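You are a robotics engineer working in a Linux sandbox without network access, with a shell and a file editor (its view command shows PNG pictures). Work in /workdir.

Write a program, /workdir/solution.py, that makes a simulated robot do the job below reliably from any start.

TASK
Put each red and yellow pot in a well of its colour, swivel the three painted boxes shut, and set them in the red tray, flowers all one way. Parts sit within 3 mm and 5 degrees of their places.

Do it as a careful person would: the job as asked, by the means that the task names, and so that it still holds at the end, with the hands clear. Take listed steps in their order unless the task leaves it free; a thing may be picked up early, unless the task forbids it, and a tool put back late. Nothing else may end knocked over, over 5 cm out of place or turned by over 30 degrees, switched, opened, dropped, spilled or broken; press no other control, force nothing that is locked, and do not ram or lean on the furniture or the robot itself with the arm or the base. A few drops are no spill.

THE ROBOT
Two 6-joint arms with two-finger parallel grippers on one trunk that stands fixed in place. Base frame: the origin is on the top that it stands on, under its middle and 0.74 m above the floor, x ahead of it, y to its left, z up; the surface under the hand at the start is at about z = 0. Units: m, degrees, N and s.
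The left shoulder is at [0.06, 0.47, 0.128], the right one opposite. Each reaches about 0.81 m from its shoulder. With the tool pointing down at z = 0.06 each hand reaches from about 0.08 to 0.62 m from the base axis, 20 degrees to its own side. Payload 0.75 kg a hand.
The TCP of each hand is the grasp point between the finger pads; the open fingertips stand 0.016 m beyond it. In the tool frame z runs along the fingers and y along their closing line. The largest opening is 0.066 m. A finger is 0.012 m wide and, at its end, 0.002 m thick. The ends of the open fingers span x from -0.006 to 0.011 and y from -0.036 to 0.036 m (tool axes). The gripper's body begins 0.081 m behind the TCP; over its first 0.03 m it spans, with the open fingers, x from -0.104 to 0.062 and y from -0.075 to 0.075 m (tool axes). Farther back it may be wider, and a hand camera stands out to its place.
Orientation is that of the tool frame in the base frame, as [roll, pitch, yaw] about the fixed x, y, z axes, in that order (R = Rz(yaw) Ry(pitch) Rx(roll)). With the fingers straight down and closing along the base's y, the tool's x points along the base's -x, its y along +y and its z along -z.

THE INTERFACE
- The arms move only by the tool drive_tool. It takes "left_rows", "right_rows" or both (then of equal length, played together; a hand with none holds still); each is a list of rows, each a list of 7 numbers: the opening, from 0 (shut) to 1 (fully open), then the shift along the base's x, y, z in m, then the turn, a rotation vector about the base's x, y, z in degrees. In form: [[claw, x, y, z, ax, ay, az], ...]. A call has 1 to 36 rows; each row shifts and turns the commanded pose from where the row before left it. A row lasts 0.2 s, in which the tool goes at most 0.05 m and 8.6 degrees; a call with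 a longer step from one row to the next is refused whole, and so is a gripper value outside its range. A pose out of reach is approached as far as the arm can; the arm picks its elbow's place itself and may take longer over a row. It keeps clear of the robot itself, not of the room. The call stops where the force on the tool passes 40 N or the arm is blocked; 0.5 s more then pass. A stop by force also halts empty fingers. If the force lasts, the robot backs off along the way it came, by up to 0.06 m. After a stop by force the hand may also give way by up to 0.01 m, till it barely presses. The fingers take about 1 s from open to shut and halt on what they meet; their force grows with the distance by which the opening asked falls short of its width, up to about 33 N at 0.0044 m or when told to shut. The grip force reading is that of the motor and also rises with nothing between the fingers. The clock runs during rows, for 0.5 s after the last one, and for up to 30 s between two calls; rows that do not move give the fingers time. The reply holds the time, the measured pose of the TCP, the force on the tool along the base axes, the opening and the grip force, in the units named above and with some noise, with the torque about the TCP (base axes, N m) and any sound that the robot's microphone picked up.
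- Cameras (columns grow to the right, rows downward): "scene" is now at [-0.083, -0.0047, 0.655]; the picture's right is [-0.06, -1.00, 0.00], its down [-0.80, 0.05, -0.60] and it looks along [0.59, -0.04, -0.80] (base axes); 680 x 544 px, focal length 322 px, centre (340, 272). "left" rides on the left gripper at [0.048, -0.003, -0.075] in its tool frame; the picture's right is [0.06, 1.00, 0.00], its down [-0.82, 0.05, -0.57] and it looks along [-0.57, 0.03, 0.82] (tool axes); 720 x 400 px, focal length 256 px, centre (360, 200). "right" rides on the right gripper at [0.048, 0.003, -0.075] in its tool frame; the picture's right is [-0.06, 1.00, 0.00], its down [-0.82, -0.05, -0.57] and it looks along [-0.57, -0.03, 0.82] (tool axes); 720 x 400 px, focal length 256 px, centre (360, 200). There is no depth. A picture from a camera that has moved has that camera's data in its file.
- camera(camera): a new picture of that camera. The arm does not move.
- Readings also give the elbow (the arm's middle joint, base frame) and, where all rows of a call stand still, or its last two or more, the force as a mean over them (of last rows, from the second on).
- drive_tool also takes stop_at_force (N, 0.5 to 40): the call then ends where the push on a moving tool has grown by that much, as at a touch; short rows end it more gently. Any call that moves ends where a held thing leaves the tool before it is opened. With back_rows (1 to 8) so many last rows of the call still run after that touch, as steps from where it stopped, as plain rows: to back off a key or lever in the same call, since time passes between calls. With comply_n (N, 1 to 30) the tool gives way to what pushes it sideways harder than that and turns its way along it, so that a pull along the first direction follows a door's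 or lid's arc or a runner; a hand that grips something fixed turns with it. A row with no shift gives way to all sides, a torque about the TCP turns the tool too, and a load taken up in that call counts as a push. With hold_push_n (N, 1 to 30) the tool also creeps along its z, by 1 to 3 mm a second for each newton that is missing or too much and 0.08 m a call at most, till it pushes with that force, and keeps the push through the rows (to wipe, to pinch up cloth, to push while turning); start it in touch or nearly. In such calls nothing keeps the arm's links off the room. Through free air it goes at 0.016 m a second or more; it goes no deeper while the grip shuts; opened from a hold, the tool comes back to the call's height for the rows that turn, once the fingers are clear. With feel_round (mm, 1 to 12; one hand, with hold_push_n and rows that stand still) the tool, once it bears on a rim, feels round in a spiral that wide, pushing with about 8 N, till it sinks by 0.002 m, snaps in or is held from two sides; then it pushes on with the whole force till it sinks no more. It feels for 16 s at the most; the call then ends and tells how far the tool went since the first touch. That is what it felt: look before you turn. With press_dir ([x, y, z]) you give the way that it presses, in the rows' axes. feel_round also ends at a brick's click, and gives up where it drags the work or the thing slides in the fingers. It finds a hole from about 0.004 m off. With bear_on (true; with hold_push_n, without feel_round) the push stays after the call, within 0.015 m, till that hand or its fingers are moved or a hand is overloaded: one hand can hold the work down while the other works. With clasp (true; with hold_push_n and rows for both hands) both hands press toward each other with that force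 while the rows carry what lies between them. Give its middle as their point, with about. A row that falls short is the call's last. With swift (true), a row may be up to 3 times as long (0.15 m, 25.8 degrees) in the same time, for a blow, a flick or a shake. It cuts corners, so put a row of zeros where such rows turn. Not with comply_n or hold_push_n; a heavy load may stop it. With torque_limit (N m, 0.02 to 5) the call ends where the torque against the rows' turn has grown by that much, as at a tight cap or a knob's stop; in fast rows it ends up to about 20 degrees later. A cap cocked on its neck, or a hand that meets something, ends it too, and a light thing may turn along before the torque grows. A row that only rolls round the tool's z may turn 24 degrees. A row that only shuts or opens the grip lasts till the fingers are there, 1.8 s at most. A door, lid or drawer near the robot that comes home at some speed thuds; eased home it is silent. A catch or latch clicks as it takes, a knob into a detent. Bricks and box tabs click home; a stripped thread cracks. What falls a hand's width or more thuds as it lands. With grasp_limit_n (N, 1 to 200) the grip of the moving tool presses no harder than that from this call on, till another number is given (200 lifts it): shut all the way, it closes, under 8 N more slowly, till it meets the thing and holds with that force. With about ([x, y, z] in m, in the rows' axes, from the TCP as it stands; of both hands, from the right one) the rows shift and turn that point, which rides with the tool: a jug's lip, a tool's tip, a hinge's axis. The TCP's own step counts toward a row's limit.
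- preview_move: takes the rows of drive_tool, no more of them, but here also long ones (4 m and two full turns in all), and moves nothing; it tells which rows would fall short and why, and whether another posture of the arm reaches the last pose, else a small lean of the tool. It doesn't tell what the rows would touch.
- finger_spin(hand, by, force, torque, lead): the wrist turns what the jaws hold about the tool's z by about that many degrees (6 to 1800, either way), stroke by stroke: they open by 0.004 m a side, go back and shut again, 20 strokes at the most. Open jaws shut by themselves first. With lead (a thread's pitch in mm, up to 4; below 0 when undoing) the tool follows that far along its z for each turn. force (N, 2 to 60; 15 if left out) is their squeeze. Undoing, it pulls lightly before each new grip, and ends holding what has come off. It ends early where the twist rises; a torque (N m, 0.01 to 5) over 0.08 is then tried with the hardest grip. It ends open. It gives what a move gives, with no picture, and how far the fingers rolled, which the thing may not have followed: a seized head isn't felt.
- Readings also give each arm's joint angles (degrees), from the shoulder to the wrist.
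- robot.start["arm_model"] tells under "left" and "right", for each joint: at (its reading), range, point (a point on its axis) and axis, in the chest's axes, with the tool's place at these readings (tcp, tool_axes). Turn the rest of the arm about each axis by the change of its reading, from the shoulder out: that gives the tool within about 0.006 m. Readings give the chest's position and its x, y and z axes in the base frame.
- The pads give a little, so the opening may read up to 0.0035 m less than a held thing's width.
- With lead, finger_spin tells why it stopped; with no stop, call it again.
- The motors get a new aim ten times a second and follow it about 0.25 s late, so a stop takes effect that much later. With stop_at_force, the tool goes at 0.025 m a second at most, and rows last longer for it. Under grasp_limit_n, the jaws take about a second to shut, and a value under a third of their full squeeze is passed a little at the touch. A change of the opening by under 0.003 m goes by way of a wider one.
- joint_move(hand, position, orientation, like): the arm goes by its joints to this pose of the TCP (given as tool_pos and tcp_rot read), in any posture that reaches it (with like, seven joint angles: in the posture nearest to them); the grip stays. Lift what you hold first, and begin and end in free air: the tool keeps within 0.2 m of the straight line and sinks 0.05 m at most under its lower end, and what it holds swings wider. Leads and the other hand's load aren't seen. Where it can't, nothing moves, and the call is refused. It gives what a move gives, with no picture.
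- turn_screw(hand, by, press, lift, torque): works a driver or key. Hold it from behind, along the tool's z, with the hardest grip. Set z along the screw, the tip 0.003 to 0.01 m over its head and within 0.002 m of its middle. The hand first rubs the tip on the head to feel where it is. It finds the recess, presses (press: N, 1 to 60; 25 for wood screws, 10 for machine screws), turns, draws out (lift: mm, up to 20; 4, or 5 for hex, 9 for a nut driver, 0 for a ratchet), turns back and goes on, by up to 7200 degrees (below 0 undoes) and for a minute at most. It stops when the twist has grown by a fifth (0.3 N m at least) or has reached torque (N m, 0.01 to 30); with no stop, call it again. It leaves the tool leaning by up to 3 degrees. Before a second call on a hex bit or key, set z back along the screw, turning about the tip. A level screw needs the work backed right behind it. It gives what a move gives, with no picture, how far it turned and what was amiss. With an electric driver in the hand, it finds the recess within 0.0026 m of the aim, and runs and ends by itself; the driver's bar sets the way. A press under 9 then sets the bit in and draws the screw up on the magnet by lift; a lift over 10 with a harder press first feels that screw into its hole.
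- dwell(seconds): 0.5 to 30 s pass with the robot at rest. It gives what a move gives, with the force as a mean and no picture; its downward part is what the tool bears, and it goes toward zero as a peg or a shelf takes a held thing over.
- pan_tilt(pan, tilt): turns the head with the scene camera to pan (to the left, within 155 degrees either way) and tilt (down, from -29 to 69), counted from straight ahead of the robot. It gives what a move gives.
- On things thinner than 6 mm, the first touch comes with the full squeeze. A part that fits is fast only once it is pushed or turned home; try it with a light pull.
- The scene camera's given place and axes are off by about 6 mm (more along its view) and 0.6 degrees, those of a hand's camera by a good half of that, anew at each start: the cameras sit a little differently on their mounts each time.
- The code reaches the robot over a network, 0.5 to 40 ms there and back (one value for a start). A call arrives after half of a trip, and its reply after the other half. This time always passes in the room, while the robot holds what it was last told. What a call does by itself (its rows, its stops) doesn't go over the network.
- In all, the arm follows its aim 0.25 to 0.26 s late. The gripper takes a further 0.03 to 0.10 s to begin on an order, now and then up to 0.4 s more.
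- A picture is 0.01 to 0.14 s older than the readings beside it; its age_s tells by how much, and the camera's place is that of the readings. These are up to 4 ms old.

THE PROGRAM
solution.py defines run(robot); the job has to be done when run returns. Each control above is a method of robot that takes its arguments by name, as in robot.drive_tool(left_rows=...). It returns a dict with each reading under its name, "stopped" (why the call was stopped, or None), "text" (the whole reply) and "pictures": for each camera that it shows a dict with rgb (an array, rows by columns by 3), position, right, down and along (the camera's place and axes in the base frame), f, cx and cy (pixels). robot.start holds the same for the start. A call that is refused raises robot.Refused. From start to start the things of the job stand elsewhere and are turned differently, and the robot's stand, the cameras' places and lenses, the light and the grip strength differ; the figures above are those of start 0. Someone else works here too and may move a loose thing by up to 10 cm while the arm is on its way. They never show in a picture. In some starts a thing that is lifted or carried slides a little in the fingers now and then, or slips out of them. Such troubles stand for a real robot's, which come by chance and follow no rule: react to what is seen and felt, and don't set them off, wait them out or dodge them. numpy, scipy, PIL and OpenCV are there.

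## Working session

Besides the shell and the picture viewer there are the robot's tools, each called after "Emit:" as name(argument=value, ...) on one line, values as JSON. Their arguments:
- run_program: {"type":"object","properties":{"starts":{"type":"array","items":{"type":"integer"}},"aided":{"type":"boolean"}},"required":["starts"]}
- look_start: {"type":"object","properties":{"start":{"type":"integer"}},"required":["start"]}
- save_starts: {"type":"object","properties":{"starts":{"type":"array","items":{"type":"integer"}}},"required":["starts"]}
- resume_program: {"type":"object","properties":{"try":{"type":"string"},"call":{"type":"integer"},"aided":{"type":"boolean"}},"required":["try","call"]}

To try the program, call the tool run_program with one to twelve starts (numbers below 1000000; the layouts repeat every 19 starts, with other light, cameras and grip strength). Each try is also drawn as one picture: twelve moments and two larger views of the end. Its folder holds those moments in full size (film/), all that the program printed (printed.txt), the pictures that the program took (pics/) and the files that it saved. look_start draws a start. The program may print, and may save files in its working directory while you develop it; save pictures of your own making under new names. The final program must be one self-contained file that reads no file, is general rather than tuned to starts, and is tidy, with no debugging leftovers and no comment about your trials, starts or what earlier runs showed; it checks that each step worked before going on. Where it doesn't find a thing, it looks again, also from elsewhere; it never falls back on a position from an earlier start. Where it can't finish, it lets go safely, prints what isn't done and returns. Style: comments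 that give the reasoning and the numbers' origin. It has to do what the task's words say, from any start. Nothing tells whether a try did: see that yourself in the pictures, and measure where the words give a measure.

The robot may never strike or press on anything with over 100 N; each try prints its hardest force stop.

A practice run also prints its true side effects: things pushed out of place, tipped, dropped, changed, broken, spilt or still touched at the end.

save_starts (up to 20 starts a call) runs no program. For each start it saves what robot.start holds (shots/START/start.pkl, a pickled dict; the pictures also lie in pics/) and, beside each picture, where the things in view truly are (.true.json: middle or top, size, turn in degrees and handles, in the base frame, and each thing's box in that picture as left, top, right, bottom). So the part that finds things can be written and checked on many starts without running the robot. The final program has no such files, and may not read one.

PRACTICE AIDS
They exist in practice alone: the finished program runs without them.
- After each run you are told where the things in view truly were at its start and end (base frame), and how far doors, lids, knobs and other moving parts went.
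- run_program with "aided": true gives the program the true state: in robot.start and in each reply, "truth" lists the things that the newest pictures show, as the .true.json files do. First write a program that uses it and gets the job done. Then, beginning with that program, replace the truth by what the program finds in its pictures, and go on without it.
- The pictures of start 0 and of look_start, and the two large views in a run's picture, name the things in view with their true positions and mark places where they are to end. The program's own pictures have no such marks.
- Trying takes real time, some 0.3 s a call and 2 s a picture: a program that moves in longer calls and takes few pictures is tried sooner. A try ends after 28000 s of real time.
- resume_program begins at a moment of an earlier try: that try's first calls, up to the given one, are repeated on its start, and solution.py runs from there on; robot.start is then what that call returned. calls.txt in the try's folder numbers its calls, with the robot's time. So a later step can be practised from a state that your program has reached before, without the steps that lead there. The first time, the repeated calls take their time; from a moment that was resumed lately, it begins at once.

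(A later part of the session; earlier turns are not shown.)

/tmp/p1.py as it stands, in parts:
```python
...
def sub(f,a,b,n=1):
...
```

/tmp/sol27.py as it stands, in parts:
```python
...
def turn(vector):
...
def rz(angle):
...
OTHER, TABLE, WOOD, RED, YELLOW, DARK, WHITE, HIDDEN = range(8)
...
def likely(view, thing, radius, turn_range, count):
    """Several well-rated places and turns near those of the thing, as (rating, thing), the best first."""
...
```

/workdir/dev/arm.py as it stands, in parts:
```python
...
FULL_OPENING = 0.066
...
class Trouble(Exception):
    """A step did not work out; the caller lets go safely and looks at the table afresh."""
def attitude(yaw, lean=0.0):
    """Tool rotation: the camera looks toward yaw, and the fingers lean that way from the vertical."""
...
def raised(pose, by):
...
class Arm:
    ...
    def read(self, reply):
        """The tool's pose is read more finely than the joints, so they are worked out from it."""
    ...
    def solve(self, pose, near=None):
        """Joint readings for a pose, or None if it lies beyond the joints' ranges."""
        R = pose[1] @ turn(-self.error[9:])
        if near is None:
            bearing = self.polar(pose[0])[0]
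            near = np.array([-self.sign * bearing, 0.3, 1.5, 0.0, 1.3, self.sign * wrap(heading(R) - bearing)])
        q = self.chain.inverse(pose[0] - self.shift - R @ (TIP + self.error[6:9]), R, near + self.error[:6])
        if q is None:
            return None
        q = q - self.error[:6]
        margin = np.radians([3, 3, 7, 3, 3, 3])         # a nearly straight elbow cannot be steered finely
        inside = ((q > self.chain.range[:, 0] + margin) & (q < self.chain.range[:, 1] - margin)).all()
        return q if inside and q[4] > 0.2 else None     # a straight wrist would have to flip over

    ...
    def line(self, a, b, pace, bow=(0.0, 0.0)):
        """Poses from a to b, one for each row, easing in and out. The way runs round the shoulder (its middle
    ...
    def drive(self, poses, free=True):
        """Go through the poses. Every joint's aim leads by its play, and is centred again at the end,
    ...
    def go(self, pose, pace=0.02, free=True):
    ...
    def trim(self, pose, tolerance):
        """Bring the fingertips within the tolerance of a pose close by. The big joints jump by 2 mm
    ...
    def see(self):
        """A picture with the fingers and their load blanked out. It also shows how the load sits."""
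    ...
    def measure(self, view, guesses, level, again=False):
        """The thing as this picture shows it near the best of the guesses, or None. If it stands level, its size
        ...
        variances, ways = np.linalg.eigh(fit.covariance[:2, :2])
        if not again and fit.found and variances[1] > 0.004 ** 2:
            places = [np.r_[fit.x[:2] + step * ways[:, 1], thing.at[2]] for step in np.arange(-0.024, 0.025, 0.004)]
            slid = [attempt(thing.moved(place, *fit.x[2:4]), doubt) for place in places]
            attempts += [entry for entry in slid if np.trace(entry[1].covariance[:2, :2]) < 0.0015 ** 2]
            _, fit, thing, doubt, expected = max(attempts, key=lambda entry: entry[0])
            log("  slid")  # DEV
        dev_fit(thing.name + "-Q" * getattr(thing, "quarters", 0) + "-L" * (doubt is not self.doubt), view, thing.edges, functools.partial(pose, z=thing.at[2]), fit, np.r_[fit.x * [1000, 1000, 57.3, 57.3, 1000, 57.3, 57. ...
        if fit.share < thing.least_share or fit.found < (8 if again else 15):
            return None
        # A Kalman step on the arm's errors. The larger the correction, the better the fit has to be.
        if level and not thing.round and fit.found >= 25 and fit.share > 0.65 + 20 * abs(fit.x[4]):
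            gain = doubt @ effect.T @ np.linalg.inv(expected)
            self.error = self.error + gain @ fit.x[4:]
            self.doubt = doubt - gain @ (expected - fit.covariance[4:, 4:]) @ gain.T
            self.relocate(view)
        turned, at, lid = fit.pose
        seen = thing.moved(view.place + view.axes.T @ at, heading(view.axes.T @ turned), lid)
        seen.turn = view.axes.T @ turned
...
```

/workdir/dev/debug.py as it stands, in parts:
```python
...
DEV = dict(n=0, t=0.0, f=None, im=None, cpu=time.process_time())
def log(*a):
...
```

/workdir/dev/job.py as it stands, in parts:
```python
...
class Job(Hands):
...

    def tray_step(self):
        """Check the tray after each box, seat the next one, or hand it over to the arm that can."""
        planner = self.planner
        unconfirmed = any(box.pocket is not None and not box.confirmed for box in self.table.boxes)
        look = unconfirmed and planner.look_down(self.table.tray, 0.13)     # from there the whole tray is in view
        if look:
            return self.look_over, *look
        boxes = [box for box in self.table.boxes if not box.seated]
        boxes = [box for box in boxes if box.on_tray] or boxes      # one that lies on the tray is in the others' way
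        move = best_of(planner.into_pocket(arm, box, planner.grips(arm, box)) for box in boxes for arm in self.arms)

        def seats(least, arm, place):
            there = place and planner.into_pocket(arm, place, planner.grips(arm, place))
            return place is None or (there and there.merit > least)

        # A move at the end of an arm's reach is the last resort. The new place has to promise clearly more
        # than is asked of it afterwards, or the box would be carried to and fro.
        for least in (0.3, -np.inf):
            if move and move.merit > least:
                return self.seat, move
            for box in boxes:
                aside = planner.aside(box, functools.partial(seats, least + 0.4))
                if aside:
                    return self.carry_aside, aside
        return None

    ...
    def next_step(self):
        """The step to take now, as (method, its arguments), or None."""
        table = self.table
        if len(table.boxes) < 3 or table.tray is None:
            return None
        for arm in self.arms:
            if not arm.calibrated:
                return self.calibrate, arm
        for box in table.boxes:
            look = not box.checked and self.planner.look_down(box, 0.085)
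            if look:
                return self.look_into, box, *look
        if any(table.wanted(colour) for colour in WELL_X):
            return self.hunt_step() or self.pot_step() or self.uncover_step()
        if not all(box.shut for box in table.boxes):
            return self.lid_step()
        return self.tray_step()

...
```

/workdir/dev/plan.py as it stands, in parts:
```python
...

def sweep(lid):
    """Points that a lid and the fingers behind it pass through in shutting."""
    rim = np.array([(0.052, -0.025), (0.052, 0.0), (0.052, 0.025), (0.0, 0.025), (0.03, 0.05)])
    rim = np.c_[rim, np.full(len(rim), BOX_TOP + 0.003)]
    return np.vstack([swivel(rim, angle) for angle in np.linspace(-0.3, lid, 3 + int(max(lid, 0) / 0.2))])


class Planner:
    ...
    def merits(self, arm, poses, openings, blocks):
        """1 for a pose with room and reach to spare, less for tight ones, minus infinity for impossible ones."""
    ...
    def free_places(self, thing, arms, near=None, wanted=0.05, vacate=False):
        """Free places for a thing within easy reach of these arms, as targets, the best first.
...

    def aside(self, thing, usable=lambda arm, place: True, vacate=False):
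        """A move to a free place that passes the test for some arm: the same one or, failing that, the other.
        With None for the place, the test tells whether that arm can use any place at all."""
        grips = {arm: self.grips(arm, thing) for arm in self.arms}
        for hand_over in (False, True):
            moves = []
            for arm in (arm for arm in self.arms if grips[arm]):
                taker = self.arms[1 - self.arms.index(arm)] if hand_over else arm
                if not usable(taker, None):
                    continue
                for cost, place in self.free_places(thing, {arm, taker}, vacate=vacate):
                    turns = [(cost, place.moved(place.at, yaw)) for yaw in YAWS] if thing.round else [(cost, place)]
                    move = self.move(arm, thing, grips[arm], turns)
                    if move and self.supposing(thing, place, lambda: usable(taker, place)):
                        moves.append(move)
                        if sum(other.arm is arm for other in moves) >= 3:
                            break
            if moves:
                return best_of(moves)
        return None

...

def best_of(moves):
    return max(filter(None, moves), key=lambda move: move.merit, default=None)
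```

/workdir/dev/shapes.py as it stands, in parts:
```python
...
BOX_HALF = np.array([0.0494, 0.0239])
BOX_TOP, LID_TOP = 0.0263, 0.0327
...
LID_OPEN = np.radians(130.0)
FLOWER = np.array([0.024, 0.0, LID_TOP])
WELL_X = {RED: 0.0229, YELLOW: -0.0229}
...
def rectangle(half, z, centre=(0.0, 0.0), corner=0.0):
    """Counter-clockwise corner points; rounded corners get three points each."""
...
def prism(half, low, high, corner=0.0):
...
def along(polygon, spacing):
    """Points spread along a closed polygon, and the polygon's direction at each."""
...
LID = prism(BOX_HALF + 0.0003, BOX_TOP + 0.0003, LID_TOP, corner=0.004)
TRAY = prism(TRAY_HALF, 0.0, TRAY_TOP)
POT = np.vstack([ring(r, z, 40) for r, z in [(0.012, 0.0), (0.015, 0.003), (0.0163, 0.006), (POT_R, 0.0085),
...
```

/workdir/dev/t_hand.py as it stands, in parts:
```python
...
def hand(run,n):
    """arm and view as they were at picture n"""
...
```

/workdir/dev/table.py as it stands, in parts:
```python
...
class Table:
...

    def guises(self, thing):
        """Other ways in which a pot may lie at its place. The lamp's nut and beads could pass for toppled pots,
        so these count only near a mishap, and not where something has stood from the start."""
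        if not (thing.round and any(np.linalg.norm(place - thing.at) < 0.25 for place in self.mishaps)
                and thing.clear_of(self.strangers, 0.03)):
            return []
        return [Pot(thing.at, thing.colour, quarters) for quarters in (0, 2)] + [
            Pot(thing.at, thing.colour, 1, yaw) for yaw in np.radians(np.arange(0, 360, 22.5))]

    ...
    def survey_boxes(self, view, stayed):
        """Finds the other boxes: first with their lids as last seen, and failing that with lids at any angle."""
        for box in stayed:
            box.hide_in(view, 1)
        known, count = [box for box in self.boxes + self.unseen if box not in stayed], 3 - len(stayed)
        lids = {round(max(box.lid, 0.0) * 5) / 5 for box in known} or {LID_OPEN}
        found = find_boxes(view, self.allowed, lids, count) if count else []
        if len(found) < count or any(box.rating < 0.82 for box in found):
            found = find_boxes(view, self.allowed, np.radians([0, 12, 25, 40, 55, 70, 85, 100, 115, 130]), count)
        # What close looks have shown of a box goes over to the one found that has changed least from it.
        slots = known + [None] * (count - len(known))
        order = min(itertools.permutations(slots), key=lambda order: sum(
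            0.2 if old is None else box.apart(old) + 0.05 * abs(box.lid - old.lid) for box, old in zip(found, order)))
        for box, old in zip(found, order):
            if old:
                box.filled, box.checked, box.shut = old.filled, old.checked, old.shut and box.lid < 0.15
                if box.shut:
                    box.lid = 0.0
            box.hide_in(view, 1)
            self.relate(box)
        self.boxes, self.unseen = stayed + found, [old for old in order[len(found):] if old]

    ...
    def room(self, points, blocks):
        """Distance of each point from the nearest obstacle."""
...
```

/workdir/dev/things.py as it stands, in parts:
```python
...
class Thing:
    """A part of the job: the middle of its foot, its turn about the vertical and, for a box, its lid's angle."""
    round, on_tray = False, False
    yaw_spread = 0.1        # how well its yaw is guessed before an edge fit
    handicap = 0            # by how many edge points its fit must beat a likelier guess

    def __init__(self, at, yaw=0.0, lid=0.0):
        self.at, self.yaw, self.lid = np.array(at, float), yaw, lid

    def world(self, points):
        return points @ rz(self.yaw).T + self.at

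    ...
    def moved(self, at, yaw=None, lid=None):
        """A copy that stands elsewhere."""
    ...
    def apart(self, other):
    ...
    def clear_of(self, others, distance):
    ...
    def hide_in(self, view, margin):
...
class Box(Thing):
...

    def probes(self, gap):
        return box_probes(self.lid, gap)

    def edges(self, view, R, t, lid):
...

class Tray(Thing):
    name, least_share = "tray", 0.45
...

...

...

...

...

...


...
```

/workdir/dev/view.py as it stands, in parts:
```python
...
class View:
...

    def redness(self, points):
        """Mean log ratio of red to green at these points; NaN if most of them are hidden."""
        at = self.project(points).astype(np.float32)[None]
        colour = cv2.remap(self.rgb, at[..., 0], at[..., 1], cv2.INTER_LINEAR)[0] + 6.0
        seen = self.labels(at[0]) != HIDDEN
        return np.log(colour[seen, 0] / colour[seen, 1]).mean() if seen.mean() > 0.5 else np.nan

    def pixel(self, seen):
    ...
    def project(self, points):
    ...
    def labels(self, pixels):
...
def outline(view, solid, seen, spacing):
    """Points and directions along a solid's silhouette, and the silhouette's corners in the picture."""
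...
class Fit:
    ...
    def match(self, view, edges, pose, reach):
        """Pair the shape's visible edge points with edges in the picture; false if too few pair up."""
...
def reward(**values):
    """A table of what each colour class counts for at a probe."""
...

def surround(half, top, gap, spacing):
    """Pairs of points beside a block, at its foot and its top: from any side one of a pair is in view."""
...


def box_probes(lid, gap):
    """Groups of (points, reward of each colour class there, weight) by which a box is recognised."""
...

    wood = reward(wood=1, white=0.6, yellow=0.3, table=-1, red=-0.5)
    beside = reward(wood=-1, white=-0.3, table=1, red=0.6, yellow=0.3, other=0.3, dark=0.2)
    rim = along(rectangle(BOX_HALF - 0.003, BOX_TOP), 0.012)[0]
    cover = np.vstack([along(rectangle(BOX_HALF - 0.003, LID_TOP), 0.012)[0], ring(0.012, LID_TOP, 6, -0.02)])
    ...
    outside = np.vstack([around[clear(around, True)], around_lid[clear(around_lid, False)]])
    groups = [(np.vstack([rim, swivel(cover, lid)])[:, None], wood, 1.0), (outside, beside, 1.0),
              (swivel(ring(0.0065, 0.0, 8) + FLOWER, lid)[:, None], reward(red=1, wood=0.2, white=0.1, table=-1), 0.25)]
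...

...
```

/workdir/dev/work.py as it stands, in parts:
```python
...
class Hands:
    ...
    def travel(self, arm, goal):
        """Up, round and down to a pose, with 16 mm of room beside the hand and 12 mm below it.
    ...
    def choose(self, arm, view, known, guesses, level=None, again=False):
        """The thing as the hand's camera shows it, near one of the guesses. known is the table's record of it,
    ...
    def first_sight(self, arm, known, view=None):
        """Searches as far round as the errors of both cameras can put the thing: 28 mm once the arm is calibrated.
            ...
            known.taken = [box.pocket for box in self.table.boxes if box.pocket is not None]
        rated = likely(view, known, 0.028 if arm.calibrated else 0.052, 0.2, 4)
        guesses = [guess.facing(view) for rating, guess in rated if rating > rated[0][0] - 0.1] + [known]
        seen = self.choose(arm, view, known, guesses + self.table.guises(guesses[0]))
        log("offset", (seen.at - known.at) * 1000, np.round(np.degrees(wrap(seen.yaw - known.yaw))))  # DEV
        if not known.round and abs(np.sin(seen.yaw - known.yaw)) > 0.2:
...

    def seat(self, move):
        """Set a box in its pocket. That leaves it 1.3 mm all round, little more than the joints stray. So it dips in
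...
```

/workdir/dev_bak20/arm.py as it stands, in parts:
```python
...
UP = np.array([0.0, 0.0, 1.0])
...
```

```bash
cd /workdir/dev; python3 - <<'E'
exec(open('/tmp/p1.py').read())
sub('shapes.py','''FLOWER = ''','''TOPPLED_HALF, TOPPLED_TOP = np.array([BOX_HALF[0], LID_TOP / 2]), 2 * BOX_HALF[1]      # a shut box on its side
FLOWER = ''')
sub('shapes.py','''TRAY = prism(''','''TOPPLED = prism(TOPPLED_HALF, 0.0, TOPPLED_TOP)
TRAY = prism(''')
sub('view.py','''    def redness(self, points):
        """Mean log ratio of red to green at these points; NaN if most of them are hidden."""
        at = self.project(points).astype(np.float32)[None]
        colour = cv2.remap(self.rgb, at[..., 0], at[..., 1], cv2.INTER_LINEAR)[0] + 6.0
        seen = self.labels(at[0]) != HIDDEN
        return np.log(colour[seen, 0] / colour[seen, 1]).mean() if seen.mean() > 0.5 else np.nan
''','''    def tint(self, points):
        """Mean logarithm of red, green and blue at these points; NaN if most of them are hidden."""
        at = self.project(points).astype(np.float32)[None]
        colour = cv2.remap(self.rgb, at[..., 0], at[..., 1], cv2.INTER_LINEAR)[0] + 6.0
        seen = self.labels(at[0]) != HIDDEN
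        return np.log(colour[seen]).mean(0) if seen.mean() > 0.5 else np.full(3, np.nan)

    def redness(self, points):
        return self.tint(points) @ [1.0, -1.0, 0.0]
''')
sub('view.py','''def surround(half''','''ON_BOX = reward(wood=1, white=0.6, yellow=0.3, table=-1, red=-0.5)
BESIDE_BOX = reward(wood=-1, white=-0.3, table=1, red=0.6, yellow=0.3, other=0.3, dark=0.2)


def surround(half''')
sub('view.py','''    wood = reward(wood=1, white=0.6, yellow=0.3, table=-1, red=-0.5)
    beside = reward(wood=-1, white=-0.3, table=1, red=0.6, yellow=0.3, other=0.3, dark=0.2)
''','')
sub('view.py','[:, None], wood, 1.0), (outside, beside, 1.0),','[:, None], ON_BOX, 1.0), (outside, BESIDE_BOX, 1.0),')
sub('things.py','''    def probes(self, gap):
        return box_probes(self.lid, gap)
''','''    def succeed(self, old):
        """Takes over what close looks have shown of the same box, and returns itself."""
        self.filled, self.checked, self.shut = old.filled, old.checked, old.shut and self.lid < 0.15
        if self.shut:
            self.lid = 0.0
        return self

    def probes(self, gap):
        return box_probes(self.lid, gap)
''')
sub('things.py','''class Tray(Thing):''','''class ToppledBox(Box):
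    """A shut box that has been dropped and lies on one of its long sides."""
    name, width, toppled, handicap = "toppled box", LID_TOP, True, 6

    def probes(self, gap):
        top = along(rectangle(TOPPLED_HALF - 0.003, TOPPLED_TOP), 0.008)[0]
        return [(top[:, None], ON_BOX, 1.0), (surround(TOPPLED_HALF, TOPPLED_TOP, gap, 0.01), BESIDE_BOX, 1.0)]

    def edges(self, view, R, t, lid):
        return [("wood", *outline(view, TOPPLED, TOPPLED @ R.T + t, 0.003)[0], False)]

    def solids(self):
        return [TOPPLED]

    def blocks(self):
        """Body and lid as one block, given for both."""
        return 2 * [(self.at, self.yaw, TOPPLED_HALF, 0.0, self.at[2] + TOPPLED_TOP)]

    def facing(self, view):
        return self

    def lid_side(self, view):
        """1 if its lid faces its +y, -1 if its -y, and 0 if a close picture does not tell. The gap under the lid
        shows as a line that is over a tenth darker than the wood beside it; the grain is fainter and broader."""
        def gap(side):
            seam = side * (BOX_TOP - LID_TOP / 2) + np.linspace(-0.003, 0.003, 25)
            light = np.array([view.tint(self.world(np.linspace([-0.03, y, TOPPLED_TOP], [0.03, y, TOPPLED_TOP], 20)))[1]
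                              for y in seam])
            return (np.minimum(light[:-8], light[8:]) - light[4:-4]).max()

        log("seam", gap(1) * 100, gap(-1) * 100)  # DEV
        difference = gap(1) - gap(-1)
        return np.sign(difference) if abs(difference) > 0.1 else 0


class Tray(Thing):''')
sub('things.py','    round, on_tray = False, False\n','    round, on_tray, toppled = False, False, False\n')
sub('table.py','''        for box, old in zip(found, order):
            if old:
                box.filled, box.checked, box.shut = old.filled, old.checked, old.shut and box.lid < 0.15
                if box.shut:
                    box.lid = 0.0
            box.hide_in(view, 1)
''','''        for k, old in enumerate(order[:len(found)]):
            if old:     # from afar a toppled box passes for an upright one beside its true place
                found[k] = old if old.toppled and old.apart(found[k]) < 0.03 else found[k].succeed(old)
        for box in found:
            box.hide_in(view, 1)
''')
sub('table.py','''    def guises(self, thing):''','''    def near_mishap(self, thing):
        return any(np.linalg.norm(place - thing.at) < 0.25 for place in self.mishaps)

    def forms(self, thing):
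        """The thing and, if it is a shut box that may have been dropped, the other way in which it can lie."""
        if not (thing in self.boxes and thing.shut and not thing.seated and self.near_mishap(thing)):
            return [thing]
        other = (Box if thing.toppled else ToppledBox)(thing.at, thing.yaw).succeed(thing)
        other.on_tray = thing.on_tray
        return [thing, other]

    def guises(self, thing):''')
sub('table.py','''        if not (thing.round and any(np.linalg.norm(place - thing.at) < 0.25 for place in self.mishaps)
                and thing.clear_of(self.strangers, 0.03)):
''','''        if not (thing.round and self.near_mishap(thing) and thing.clear_of(self.strangers, 0.03)):
''')
sub('work.py','''        rated = likely(view, known, 0.028 if arm.calibrated else 0.052, 0.2, 4)
        guesses = [guess.facing(view) for rating, guess in rated if rating > rated[0][0] - 0.1] + [known]
        seen = self.choose(arm, view, known, guesses + self.table.guises(guesses[0]))
''','''        guesses = []
        for form in self.table.forms(known):
            rated = likely(view, form, 0.028 if arm.calibrated else 0.052, 0.2, 4)
            guesses += [guess.facing(view) for rating, guess in rated if rating > rated[0][0] - 0.1]
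        seen = self.choose(arm, view, known, guesses + [known] + self.table.guises(guesses[0]))
        if seen.toppled != known.toppled:
            self.table.boxes[self.table.boxes.index(known)] = seen.moved(seen.at * [1, 1, 0], lid=0.0)
            raise Trouble("the %s does not lie as expected" % known.name)
''')
sub('work.py','''    def seat(self, move):''','''    def tip_over(self, known, arm, yaw):
        """Stand a toppled box on its bottom again. The lid keeps the pots in their wells meanwhile."""
        arm.claw = FULL_OPENING
        self.travel(arm, (known.at + (TOPPLED_TOP + 0.04) * UP - 0.008 * rz(yaw)[:, 0], attitude(yaw)))
        view = arm.see()
        seen = self.first_sight(arm, known, view)
        side = seen.lid_side(view)
        if not side:
            raise Trouble("it does not show on which side the toppled box has its lid")
        path = tipping_path(seen, side, yaw)
        arm.go(raised(path[0], 0.02), 0.015)
        arm.trim(raised(path[0], 0.02), 0.002)
        arm.go(path[0], 0.008)
        landing = known.world(np.array([0.0, -side * (LID_TOP + TOPPLED_TOP) / 2, 0.0]))
        self.table.boxes[self.table.boxes.index(known)] = Box(landing, known.yaw).succeed(known)
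        self.table.mishaps.append(landing)
        arm.drive(path[1:] + arm.line(path[-1], raised(path[-1], 0.03), 0.015), free=False)
        arm.see()  # DEV

    def seat(self, move):''')
sub('plan.py','''def sweep(lid):''','''def tipping_path(box, side, yaw):
    """Poses of the open hand, whose one finger bears on a toppled box's lid 9 mm under the top. It follows the arc
    about the bottom's edge, so that the box does not slide, to well past the 34 degrees from which the box falls."""
    touch = np.array([0.0, side * LID_TOP, TOPPLED_TOP - 0.009])
    points = [touch + [0.0, side * 0.008, 0.0]] + [turn([side * a, 0, 0]) @ touch for a in np.radians(range(0, 60, 4))]
    return [(box.world(point - [0.0, side * (LID_TOP + FULL_OPENING) / 2, 0.0]), attitude(yaw)) for point in points]


def sweep(lid):''')
sub('plan.py','''def best_of(moves):''','''    def tipping(self, arm, box):
        """The best (merit, arm, yaw) to tip a toppled box over with, or None. On which side it has its lid
        shows only from close by, so it needs room to fall both ways."""
        blocks, options = self.table.blocks([box]), []
        landings = [along(rectangle(TOPPLED_HALF + [0.0, out], 0.0), 0.016)[0] for out in (0.02, TOPPLED_TOP)]
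        if self.table.room(box.world(np.vstack(landings)), blocks).min() < 0.008:
            return None
        for yaw in (box.yaw, box.yaw + np.pi):
            poses = [pose for side in (-1, 1) for pose in tipping_path(box, side, yaw)[::5]]
            merit = self.merits(arm, poses, FULL_OPENING, blocks).min()
            if merit > -np.inf and all(arm.solve(pose) is not None for pose in poses):
                options.append((merit, arm, yaw))
        return max(options, key=lambda option: option[0], default=None)


def best_of(moves):''')
sub('plan.py','''        return None


    def tipping''','''        return None

    def tipping''')
sub('plan.py','def aside(self, thing, usable=lambda arm, place: True, vacate=False):','def aside(self, thing, usable=lambda arm, place: True, **wishes):')
sub('plan.py','''        With None for the place, the test tells whether that arm can use any place at all."""''','''        With None for the place, the test tells whether that arm can use any place at all.
        The wishes are those of free_places."""''')
sub('plan.py','self.free_places(thing, {arm, taker}, vacate=vacate)','self.free_places(thing, {arm, taker}, **wishes)')
sub('job.py','''    def tray_step(self):''','''    def righting_step(self, box):
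        """Tip a toppled box over, or carry it to where it has room for that."""
        ways = list(filter(None, (self.planner.tipping(arm, box) for arm in self.arms)))
        if ways:
            return self.tip_over, box, *max(ways, key=lambda way: way[0])[1:]
        move = self.planner.aside(box, lambda arm, place: place is None or self.planner.tipping(arm, place), wanted=0.08)
        return move and (self.carry_aside, move)

    def tray_step(self):''')
sub('job.py','''        for box in table.boxes:
            look = not box.checked''','''        for box in table.boxes:
            if box.toppled:
                return self.righting_step(box)
            look = not box.checked''')
sub('arm.py','''        if fit.share < thing.least_share or fit.found < (8 if again else 15):
            return None
''','''        # A calibrated arm is never 15 mm off in height; such a fit has taken the thing for something else.
        mistaken = level and self.calibrated and abs(fit.x[4]) > 0.015
        if mistaken or fit.share < thing.least_share or fit.found < (8 if again else 15):
            return None
''')
E
sed -i 's/self\.toppled = \[\]           # pots that a hand.s camera found not to stand upright/self.upset = []             # pots that a hand'"'"'s camera found not to stand upright/; s/self\.toppled\b/self.upset/g' table.py; grep -n "upset" table.py; ./build.sh
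cat > /tmp/t.py <<'E'
exec(open('/workdir/dev/t_hand.py').read())
# heights of level fits after calibration
Z=[]
for d in sorted(glob.glob('/workdir/runs/0[23][134783]*')):
    cal=True
    for l in open(d+'/log.txt'):
        if 'STEP' in l: cal='calibrate' in l; step=l.split()[2]
        m=re.match(r'\s*\d+\s+fit #(\d+) (.*) share (\S+) n (\d+) \[(.*)\]',l)
        if m and not cal and not m[2].startswith('hold') and float(m[3])>0.5 and step!='look_over' and not ('pot' in m[2] and step in('shut','look_into','fill')):
            z=float(m[5].split()[4]); Z.append(z)
            if abs(z)>8: print(d[-14:],step,m[1],m[2],m[3],z)
print(len(Z),np.percentile(np.abs(Z),[50,99,99.9]))
for n,at,yaw in ((110,(389,9),18),(113,(396,11),20)):
    a,v,r=hand('033_start3006',n); a.calibrated=True; G=[]
    for F in (Box,ToppledBox):
        rated=likely(v,F(np.r_[at,0]/1000,np.radians(yaw)),0.028,0.2,4); print([round(float(x),2) for x,_ in rated]); G+=[g.facing(v) for x,g in rated if x>rated[0][0]-0.1]
    s=a.measure(v,G,True); print(n,s and (s.name,s.at*1000,np.degrees(s.yaw),s.share, s.toppled and s.lid_side(v)))
print(open('/tmp/log.txt').read())
E
python3 /tmp/t.py
```

```text
24:        self.upset = []             # pots that a hand's camera found not to stand upright
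42:        self.upset = [other for other in self.upset if other.apart(pot) > 0.02]
44:            self.upset.append(seen.moved(pot.at))
139:                self.pots.append(next((other.moved(pot.at) for other in self.upset if pot.apart(other) < 0.02), pot))
2544 ../solution.py
/033_start3006 seat 113 box-L 0.70 38.4
/033_start3006 carry_aside 121 box 0.57 -15.5
/033_start3006 carry_aside 125 box 0.55 -9.0
/033_start3006 carry_aside 138 box 0.60 8.5
3887 [0.2 2.4 7.9]
[0.5, 0.49, 0.41, 0.41]
[0.78, 0.7, 0.68, 0.65]
110 ('toppled box', array([388.3,  12.7,   1.1]), np.float64(22.704945403002398), 0.9538461538461539, np.float32(-1.0))
[0.52, 0.52, 0.49, 0.47]
[0.97, 0.76, 0.75, 0.68]
113 ('toppled box', array([393.9,  17.2,   0.7]), np.float64(22.94067639839566), 0.9583333333333334, np.float32(-1.0))
    0   fit #110 toppled box share 0.95 n 62 [388.4  12.9  22.7   0.   -1.3  -0.2   0.1   0.4   0.3   0.1]
    0 seam 4.220152 52.063133
    0   fit #113 toppled box share 0.96 n 115 [393.9  17.2  23.    0.   -0.9  -0.1  -0.2   0.3   0.2   0.1]
    0 seam 4.540348 36.035202
```

```bash
cd /workdir/dev; ls; wc -l *.py | tail -30; cat build.sh; cat debug.py; cat head.py
```

```text
arm.py
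build.sh
c.py
col.py
crop.py
debug.py
exp_base.py
exp_flip.py
exp_nut.py
exp_wedge.py
fric.py
geo.py
hand.py
head.py
job.py
kin.py
l.sh
lab.py
labshow.py
lib.py
m.py
plan.py
s.sh
shapes.py
survey.py
t_all.py
t_all2.py
t_aslant.py
t_cal.py
t_cal0.py
t_cls.py
t_dims.py
t_droop.py
t_fit.py
t_glare.py
t_hand.py
t_lab.py
t_m2.py
t_mount.py
t_moved.py
t_moves.py
t_plan.py
t_pot.py
t_seat.py
t_seats.py
t_show.py
t_state.py
t_stuck.py
t_sur.py
t_sys.py
t_sys2.py
t_well.py
t_well2.py
t_well3.py
t_well4.py
t_x.py
t_y.py
table.py
things.py
tips.py
top.py
verify.py
view.py
work.py
    18 t_hand.py
    10 t_lab.py
     6 t_m2.py
    13 t_mount.py
    34 t_moved.py
    12 t_moves.py
    39 t_plan.py
    21 t_pot.py
    25 t_seat.py
    12 t_seats.py
    12 t_show.py
    17 t_state.py
     9 t_stuck.py
    30 t_sur.py
    31 t_sys.py
     5 t_sys2.py
    22 t_well.py
    15 t_well2.py
    19 t_well3.py
    28 t_well4.py
    12 t_x.py
    17 t_y.py
   186 table.py
   203 things.py
    46 tips.py
    19 top.py
    15 verify.py
   301 view.py
   478 work.py
  3442 total
#!/bin/bash
cd /workdir/dev
P="geo kin lab shapes view hand things survey arm table plan work job"
if [ "$1" = final ]; then ( cat top.py; for p in $P; do echo; echo; cat $p.py; done ) | grep -v '# DEV$' > ../solution.py
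else ( cat top.py head.py debug.py; for p in $P; do echo; echo; cat $p.py; done ) > ../solution.py; fi
python3 -m py_compile ../solution.py; wc -l ../solution.py
import os
np.set_printoptions(precision=1, suppress=True, linewidth=200)
DEV = dict(n=0, t=0.0, f=None, im=None, cpu=time.process_time())
def log(*a):
    if DEV['f'] is None: DEV['f'] = open('log.txt', 'w')
    print('%5.0f' % DEV['t'], *a, file=DEV['f'], flush=True)
def dev_start(robot):
    os.makedirs('d', exist_ok=True)
    for name in ('drive_tool', 'dwell'):
        def wrapped(f=getattr(robot, name), **k):
            r = f(**k); DEV['t'] = r['t']; return r
        try: setattr(robot, name, wrapped)
        except Exception as e: print(e)
def dev_picture(arm, view, picture):
    DEV['n'] += 1; DEV['im'] = np.ascontiguousarray(picture['rgb'][..., ::-1]).copy(); DEV['name'] = 'd/%03d' % DEV['n']
    cv2.imwrite(DEV['name'] + '.jpg', DEV['im'])
    pickle.dump(dict(png=cv2.imencode('.png', picture['rgb'])[1], pic={k: v for k, v in picture.items() if k != 'rgb'}, place=view.place, axes=view.axes, side=arm.side, q=arm.q, error=arm.error, doubt=arm.doubt, opening=arm.opening, mount=arm.mount, optics=arm.optics,
                     hold=arm.hold if arm.load else None, load=arm.load and (arm.load.name, arm.load.lid)), open(DEV['name'] + '.pkl', 'wb'))
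def dev_fit(name, view, edges, pose, fit, x):
    log('  fit #%d' % DEV['n'], name, 'share %.2f n %d' % (fit.share, fit.found), x)
    R, t, lid = pose(fit.x)
    for kind, pts, w, ol in edges(view, R, t, lid):
        for u in view.pixel((swivel(pts, lid) if ol else pts) @ R.T + t):
            if np.abs(u).max() < 2000 and view.labels(u) != HIDDEN: cv2.circle(DEV['im'], tuple(int(v) for v in np.rint(u * 16)), 14, (255, 0, 255) if 'hold' in name else (255, 128, 0), -1, cv2.LINE_AA, 4)
    cv2.putText(DEV['im'], '#%d t%.0f' % (DEV['n'], DEV['t']), (125, 14), 0, 0.5, (255, 255, 255)); cv2.imwrite(DEV['name'] + '.jpg', DEV['im'])
def dev_survey(view, table, picture):
    DEV['n'] += 1; im = np.ascontiguousarray(picture['rgb'][..., ::-1]).copy()
    for z, c in ((0, (255, 0, 255)),):
        u = np.rint(view.project(CELLS[table.clear[z] == 0])).astype(int); u = u[(u[:, 0] >= 0) & (u[:, 0] < im.shape[1]) & (u[:, 1] >= 0) & (u[:, 1] < im.shape[0])]; im[u[:, 1], u[:, 0], 1] = 0
    for t in table.things() + table.doubtful:
        for s in t.solids():
            p = view.project(t.world(s)); cv2.polylines(im, [np.rint(p[hull(p)]).astype('i4')], True, (0, 0, 0) if t in table.doubtful else (255, 255, 0), 1)
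    cv2.putText(im, '#%d t%.0f' % (DEV['n'], DEV['t']), (125, 180), 0, 0.5, (255, 0, 0)); cv2.imwrite('d/%03d.jpg' % DEV['n'], im)
    pickle.dump(dict(png=cv2.imencode('.png', picture['rgb'])[1], pic={k: v for k, v in picture.items() if k != 'rgb'}, side='scene',
        boxes=[(b.at, b.yaw, b.lid, dict(b.filled), b.shut, b.seated) for b in table.boxes]), open('d/%03d.pkl' % DEV['n'], 'wb'))
    log('SURVEY #%d cpu %.0f' % (DEV['n'], time.process_time() - DEV['cpu']), ' '.join('%s(%.0f,%.0f%s|%.2f %.2f)' % (t.name[0], *t.at[:2] * 1000, '' if t.round else ',%.0f' % np.degrees(t.yaw) + (',l%.0f%s%s%s%s' % (np.degrees(t.lid), 'R' * int(t.filled[RED]), 'Y' * int(t.filled[YELLOW]), 'S' * int(t.shut), 'T' * int(t.seated)) if t.name == 'box' else ''), getattr(t, 'rating', 0), getattr(t, 'share', 0)) for t in table.things()))
def describe(step):
    m = step[1]
    if isinstance(m, Move): return '%s %s %s (%.0f,%.0f)->(%.0f,%.0f) merit %.2f grip x%.0f z%.0f yaw %.0f lean %.0f open %.0f' % (step[0].__name__, m.arm.side, m.thing.name, *m.thing.at[:2] * 1000, *m.target.at[:2] * 1000, m.merit, m.grip.point[0] * 1000, m.grip.point[2] * 1000, np.degrees(m.grip.yaw), np.degrees(m.grip.lean), m.grip.opening * 1000)
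    return step[0].__name__ + ' ' + ' '.join(getattr(a, 'side', None) or (str(a.at[:2] * 1000) if hasattr(a, 'at') else str(np.round(a, 2)) if isinstance(a, (float, np.ndarray)) else '') for a in step[1:])
def dev_step(step): log('STEP', describe(step))
SABOTAGE = {}
DEV['rng'] = np.random.default_rng(sum(map(ord, os.getcwd())) * 7919)
def dev_sabotage(arm, rows):
    """open the jaws for a moment in the middle of a carry"""
    kind = arm.load and ('pot' if arm.load.round else 'box')
    if not kind or len(rows) < 12 or DEV['rng'].random() > SABOTAGE.get(kind, 0) or DEV.get('drops', 0) >= SABOTAGE.get('most', 3): return rows
    DEV['drops'] = DEV.get('drops', 0) + 1
    k = int(DEV['rng'].integers(2, len(rows) - 4)); rest = np.array(rows[k + 3:])
    log('SABOTAGE', kind, k, len(rows)); wide = min((arm.load.width + 0.012) / FULL_OPENING, 1.0)
    p, R = arm.chain.forward(arm.aim)
    for r in rest[::-1]: p, R = p - r[1:4], turn(-np.radians(r[4:])) @ R
    arm.aim = arm.chain.inverse(p, R, arm.aim)
    return rows[:k] + [[wide] + r[1:] for r in rows[k:k + 3]] + [[wide] + [0.0] * 6] * 2 + [[0.0] * 7]
OFFSET = 0.0
def dev_offset(arm):
    """let go of a pot off the well's middle"""
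    if not OFFSET: return
    tip, R = arm.pose(); a = DEV['rng'].uniform(0, 2 * np.pi); d = DEV['rng'].uniform(0.7, 1.3) * OFFSET * np.array([np.cos(a), np.sin(a), 0.0])
    arm.trim((tip + d / 2, R), 0.0005); arm.trim((tip + d, arm.pose()[1]), 0.0005); log('OFFSET', (arm.pose()[0] - tip) * 1000)
def dev_resume(robot, job):
    """after resume_program nothing is known of the wells"""
    job.survey()
    for box in job.table.boxes: box.checked = False
import pickle, time
```

```bash
cd /workdir/dev; cat job.py
```

```text
# ---- The job ----

HEAD_POSES = [dict(pan=pan, tilt=tilt) for pan, tilt in ((0, 55), (12, 60), (-12, 60), (0, 48))]
PATIENCE = 30           # rounds in a row without progress; a search, a hand-over and a retry take half as many
HUNTS = 8               # close looks for a missing pot, before the pots in sight get their turn


class Job(Hands):
    """Surveys the table, does the next step, and so on: pots first, then the lids, then the tray."""

    def __init__(self, robot):
        super().__init__(robot)
        self.hunts, self.looks = 0, 0       # close looks and turns of the head that were in vain
        self.uncovered = []                 # where boxes were put that have been lifted off their hiding places

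    def draw_back(self):
        for arm in self.arms:
            self.put_back(arm)
            if arm.setbacks >= 4:       # with no progress between them, a wrong fit may have spoilt its calibration
                arm.forget()
            self.park(arm)
        self.origin = None

    def survey(self):
        picture = self.robot.camera(camera="scene")["pictures"]["scene"]
        view = View(picture)
        self.table.survey(view)
        dev_survey(view, self.table, picture)  # DEV

    def calibrate(self, arm):
        """Looks at the nearest box or the tray, with the wrist turned different ways, teach the arm's errors."""
        thing = min(self.table.boxes + [self.table.tray], key=lambda thing: abs(arm.polar(thing.at)[1] - 0.35))
        bearing, radius = arm.polar(thing.at)
        tip = thing.at + 0.075 * UP - max(radius - 0.53, 0.0) * rz(bearing)[:, 0]
        arm.claw = FULL_OPENING
        for twist in (-0.8, 0.8):
            pose = tip, attitude(bearing + twist)
            if self.planner.merits(arm, [pose], FULL_OPENING, self.table.blocks())[0] > 0:
                self.travel(arm, pose)
                self.first_sight(arm, thing)
        arm.calibrated = True
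        log("error", np.degrees(arm.error[:6]), arm.error[6:9] * 1000, np.degrees(arm.error[9:]))  # DEV

    def hunt_step(self):
        """A hidden pot could be knocked over, so it is sought before anything is moved."""
        table = self.table
        if all(table.missing(colour) <= 0 for colour in WELL_X):
            self.hunts = 0
            return None
        while self.hunts < HUNTS:
            spot = table.hiding_place()
            if spot is None:
                break
            table.searched |= np.linalg.norm(CELLS - spot, axis=2) < 0.02
            look = self.planner.look_at(spot)
            if look:
                self.hunts += 1
                return self.hunt, spot, *look
        return None

    def uncover_step(self):
        """An open lid can hide a whole pot from every side. So each box is carried off once, the one first
        round which the cameras have seen least."""
        table = self.table
        if all(table.missing(colour) <= 0 for colour in WELL_X):
            return None
        unseen = CELLS[table.unswept & ~table.searched]
        for box in sorted(table.boxes, key=lambda box: -(gap_to(box.blocks()[1:], unseen) < 0.02).sum()):
            move = box.clear_of(self.uncovered, 0.04) and self.planner.aside(box, vacate=True)
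            if move:
                self.uncovered.append(move.target)
                return self.carry_aside, move
        return None

    def pot_step(self):
        """Right a toppled pot, make room, or fill the well that is easiest to fill."""
        table, planner = self.table, self.planner
        pots = [pot for pot in table.pots if table.wanted(pot.colour)]
        for pot in (pot for pot in pots if pot.quarters):
            move = best_of(planner.turn_up(arm, pot) for arm in self.arms)
            if move:
                return self.turn_up, move
            move = planner.aside(pot)
            if move:
                return self.carry_aside, move
        pots = [pot for pot in pots if not pot.quarters]
        grips = {(arm, pot): planner.grips(arm, pot) for arm in self.arms for pot in pots}
        empty = {colour: [box for box in table.boxes if not box.filled[colour]] for colour in WELL_X}

        def fills(arm, pot, grips):
            return best_of(planner.into_well(arm, pot, grips, box) for box in empty[pot.colour])

        # A box that leaves the fingers no room beside a pot is moved first, while it is still empty.
        for pot in pots:
            if max((merit for arm in self.arms for merit, _ in grips[arm, pot]), default=-1) < 0.1:
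                box = min(table.boxes, key=lambda box: gap_to(box.blocks(), pot.at))
                move = gap_to(box.blocks(), pot.at) < 0.045 and planner.aside(box)
                if move:
                    return self.carry_aside, move
        moves = []
        for (arm, pot), options in grips.items():
            move = fills(arm, pot, options)
            if move:
                # A pot that only this arm reaches goes first; that spares handing it over later.
                move.merit += 0.5 * (not all(grips[other, pot] for other in self.arms))
                moves.append(move)
        if moves:
            return self.fill, best_of(moves)
        # No arm can both take a pot and reach an empty well: hand the pot over, or else bring a box nearer.
        for pot in sorted(pots, key=lambda pot: abs(pot.at[1])):
            move = planner.aside(pot, lambda arm, place: fills(
                arm, pot, [(1.0, POT_GRIPS[0])] if place is None else planner.grips(arm, place)))
            if move:
                return self.carry_aside, move
        for box in (box for boxes in empty.values() for box in boxes):
            move = pots and planner.aside(box)
            if move and move.target.apart(box) > 0.02:
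                return self.carry_aside, move
        return None

    def lid_step(self):
        """Shut the lid with the most room, or carry a box to where its lid has room."""
        boxes = [box for box in self.table.boxes if not box.shut]
        pushes = [(push, box) for box in boxes for push in (self.planner.push(arm, box) for arm in self.arms) if push]
        if pushes:
            push, box = max(pushes, key=lambda pair: pair[0][0])
            return self.shut, box, *push[1:]
        for box in boxes:
            move = self.planner.aside(box, lambda arm, place: place is None or self.planner.push(arm, place))
            if move:
                return self.carry_aside, move
        return None

    def righting_step(self, box):
        """Tip a toppled box over, or carry it to where it has room for that."""
        ways = list(filter(None, (self.planner.tipping(arm, box) for arm in self.arms)))
        if ways:
            return self.tip_over, box, *max(ways, key=lambda way: way[0])[1:]
        move = self.planner.aside(box, lambda arm, place: place is None or self.planner.tipping(arm, place), wanted=0.08)
        return move and (self.carry_aside, move)

    def tray_step(self):
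        """Check the tray after each box, seat the next one, or hand it over to the arm that can."""
        planner = self.planner
        unconfirmed = any(box.pocket is not None and not box.confirmed for box in self.table.boxes)
        look = unconfirmed and planner.look_down(self.table.tray, 0.13)     # from there the whole tray is in view
        if look:
            return self.look_over, *look
        boxes = [box for box in self.table.boxes if not box.seated]
        boxes = [box for box in boxes if box.on_tray] or boxes      # one that lies on the tray is in the others' way
        move = best_of(planner.into_pocket(arm, box, planner.grips(arm, box)) for box in boxes for arm in self.arms)

        def seats(least, arm, place):
            there = place and planner.into_pocket(arm, place, planner.grips(arm, place))
            return place is None or (there and there.merit > least)

        # A move at the end of an arm's reach is the last resort. The new place has to promise clearly more
        # than is asked of it afterwards, or the box would be carried to and fro.
        for least in (0.3, -np.inf):
            if move and move.merit > least:
                return self.seat, move
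            for box in boxes:
                aside = planner.aside(box, functools.partial(seats, least + 0.4))
                if aside:
                    return self.carry_aside, aside
        return None

    def undone(self):
        """What is left of the job, as (count, words)."""
        table = self.table
        boxes = table.boxes + table.unseen
        counts = [(table.wanted(colour), COLOUR_NAME[colour] + " pot(s) not in a well") for colour in WELL_X]
        counts += [(3 - sum(box.shut for box in boxes), "lid(s) not shut"),
                   (3 - sum(box.seated for box in table.boxes), "box(es) not in the tray")]
        return [item for item in counts if item[0]]

    def next_step(self):
        """The step to take now, as (method, its arguments), or None."""
        table = self.table
        if len(table.boxes) < 3 or table.tray is None:
            return None
        for arm in self.arms:
            if not arm.calibrated:
                return self.calibrate, arm
        for box in table.boxes:
            if box.toppled:
                return self.righting_step(box)
            look = not box.checked and self.planner.look_down(box, 0.085)
            if look:
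                return self.look_into, box, *look
        if any(table.wanted(colour) for colour in WELL_X):
            return self.hunt_step() or self.pot_step() or self.uncover_step()
        if not all(box.shut for box in table.boxes):
            return self.lid_step()
        return self.tray_step()

    def search_anew(self):
        self.hunts = 0
        self.table.searched[:] = False

    def look_elsewhere(self):
        """Something is not found, or no way to it: turn the head, and look into the wells and corners again."""
        self.looks += 1
        self.robot.pan_tilt(**HEAD_POSES[self.looks % len(HEAD_POSES)])
        self.search_anew()
        if any(self.table.wanted(colour) for colour in WELL_X):
            for box in self.table.boxes:
                box.checked = False
        log("LOOK ELSEWHERE", self.undone())  # DEV

    def note_setback(self, trouble):
        print("Setback:", trouble)
        log("TROUBLE", trouble, "" if isinstance(trouble, Trouble) else __import__("traceback").format_exc())  # DEV
        if self.bound_for:
            arm = self.bound_for[0]
            arm.setbacks += 1
            self.planner.snags.append(self.bound_for)
            if self.origin and not arm.load:        # what it had taken may now lie anywhere near
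                self.table.mishaps.append(arm.pose()[0] * [1, 1, 0])
                self.search_anew()

    def work(self):
        """Round after round, until nothing is left to do or nothing helps."""
        least, idle = np.inf, 0
        self.robot.pan_tilt(**HEAD_POSES[0])
        while idle < PATIENCE + 3:      # the last rounds serve only to let go and draw back
            idle += 1
            try:
                self.draw_back()
                self.survey()
                left = sum(count for count, _ in self.undone())
                if left < least:
                    least, idle, self.looks = left, 0, 0
                    for arm in self.arms:
                        arm.setbacks = 0
                if idle >= PATIENCE or self.looks >= 2 * len(HEAD_POSES):
                    return
                step = self.next_step()
                if step:
                    dev_step(step)  # DEV
                    step[0](*step[1:])
                elif left:
                    self.look_elsewhere()
                else:
                    return
            except Exception as trouble:    # whatever it was, the next round sets the load down and looks afresh
                self.note_setback(trouble)


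def run(robot):
    dev_start(robot)  # DEV
    job = Job(robot)
    job.work()
    undone = ["%d %s" % item for item in job.undone()]
    print("Not done: " + "; ".join(undone) if undone else "Done.")
```

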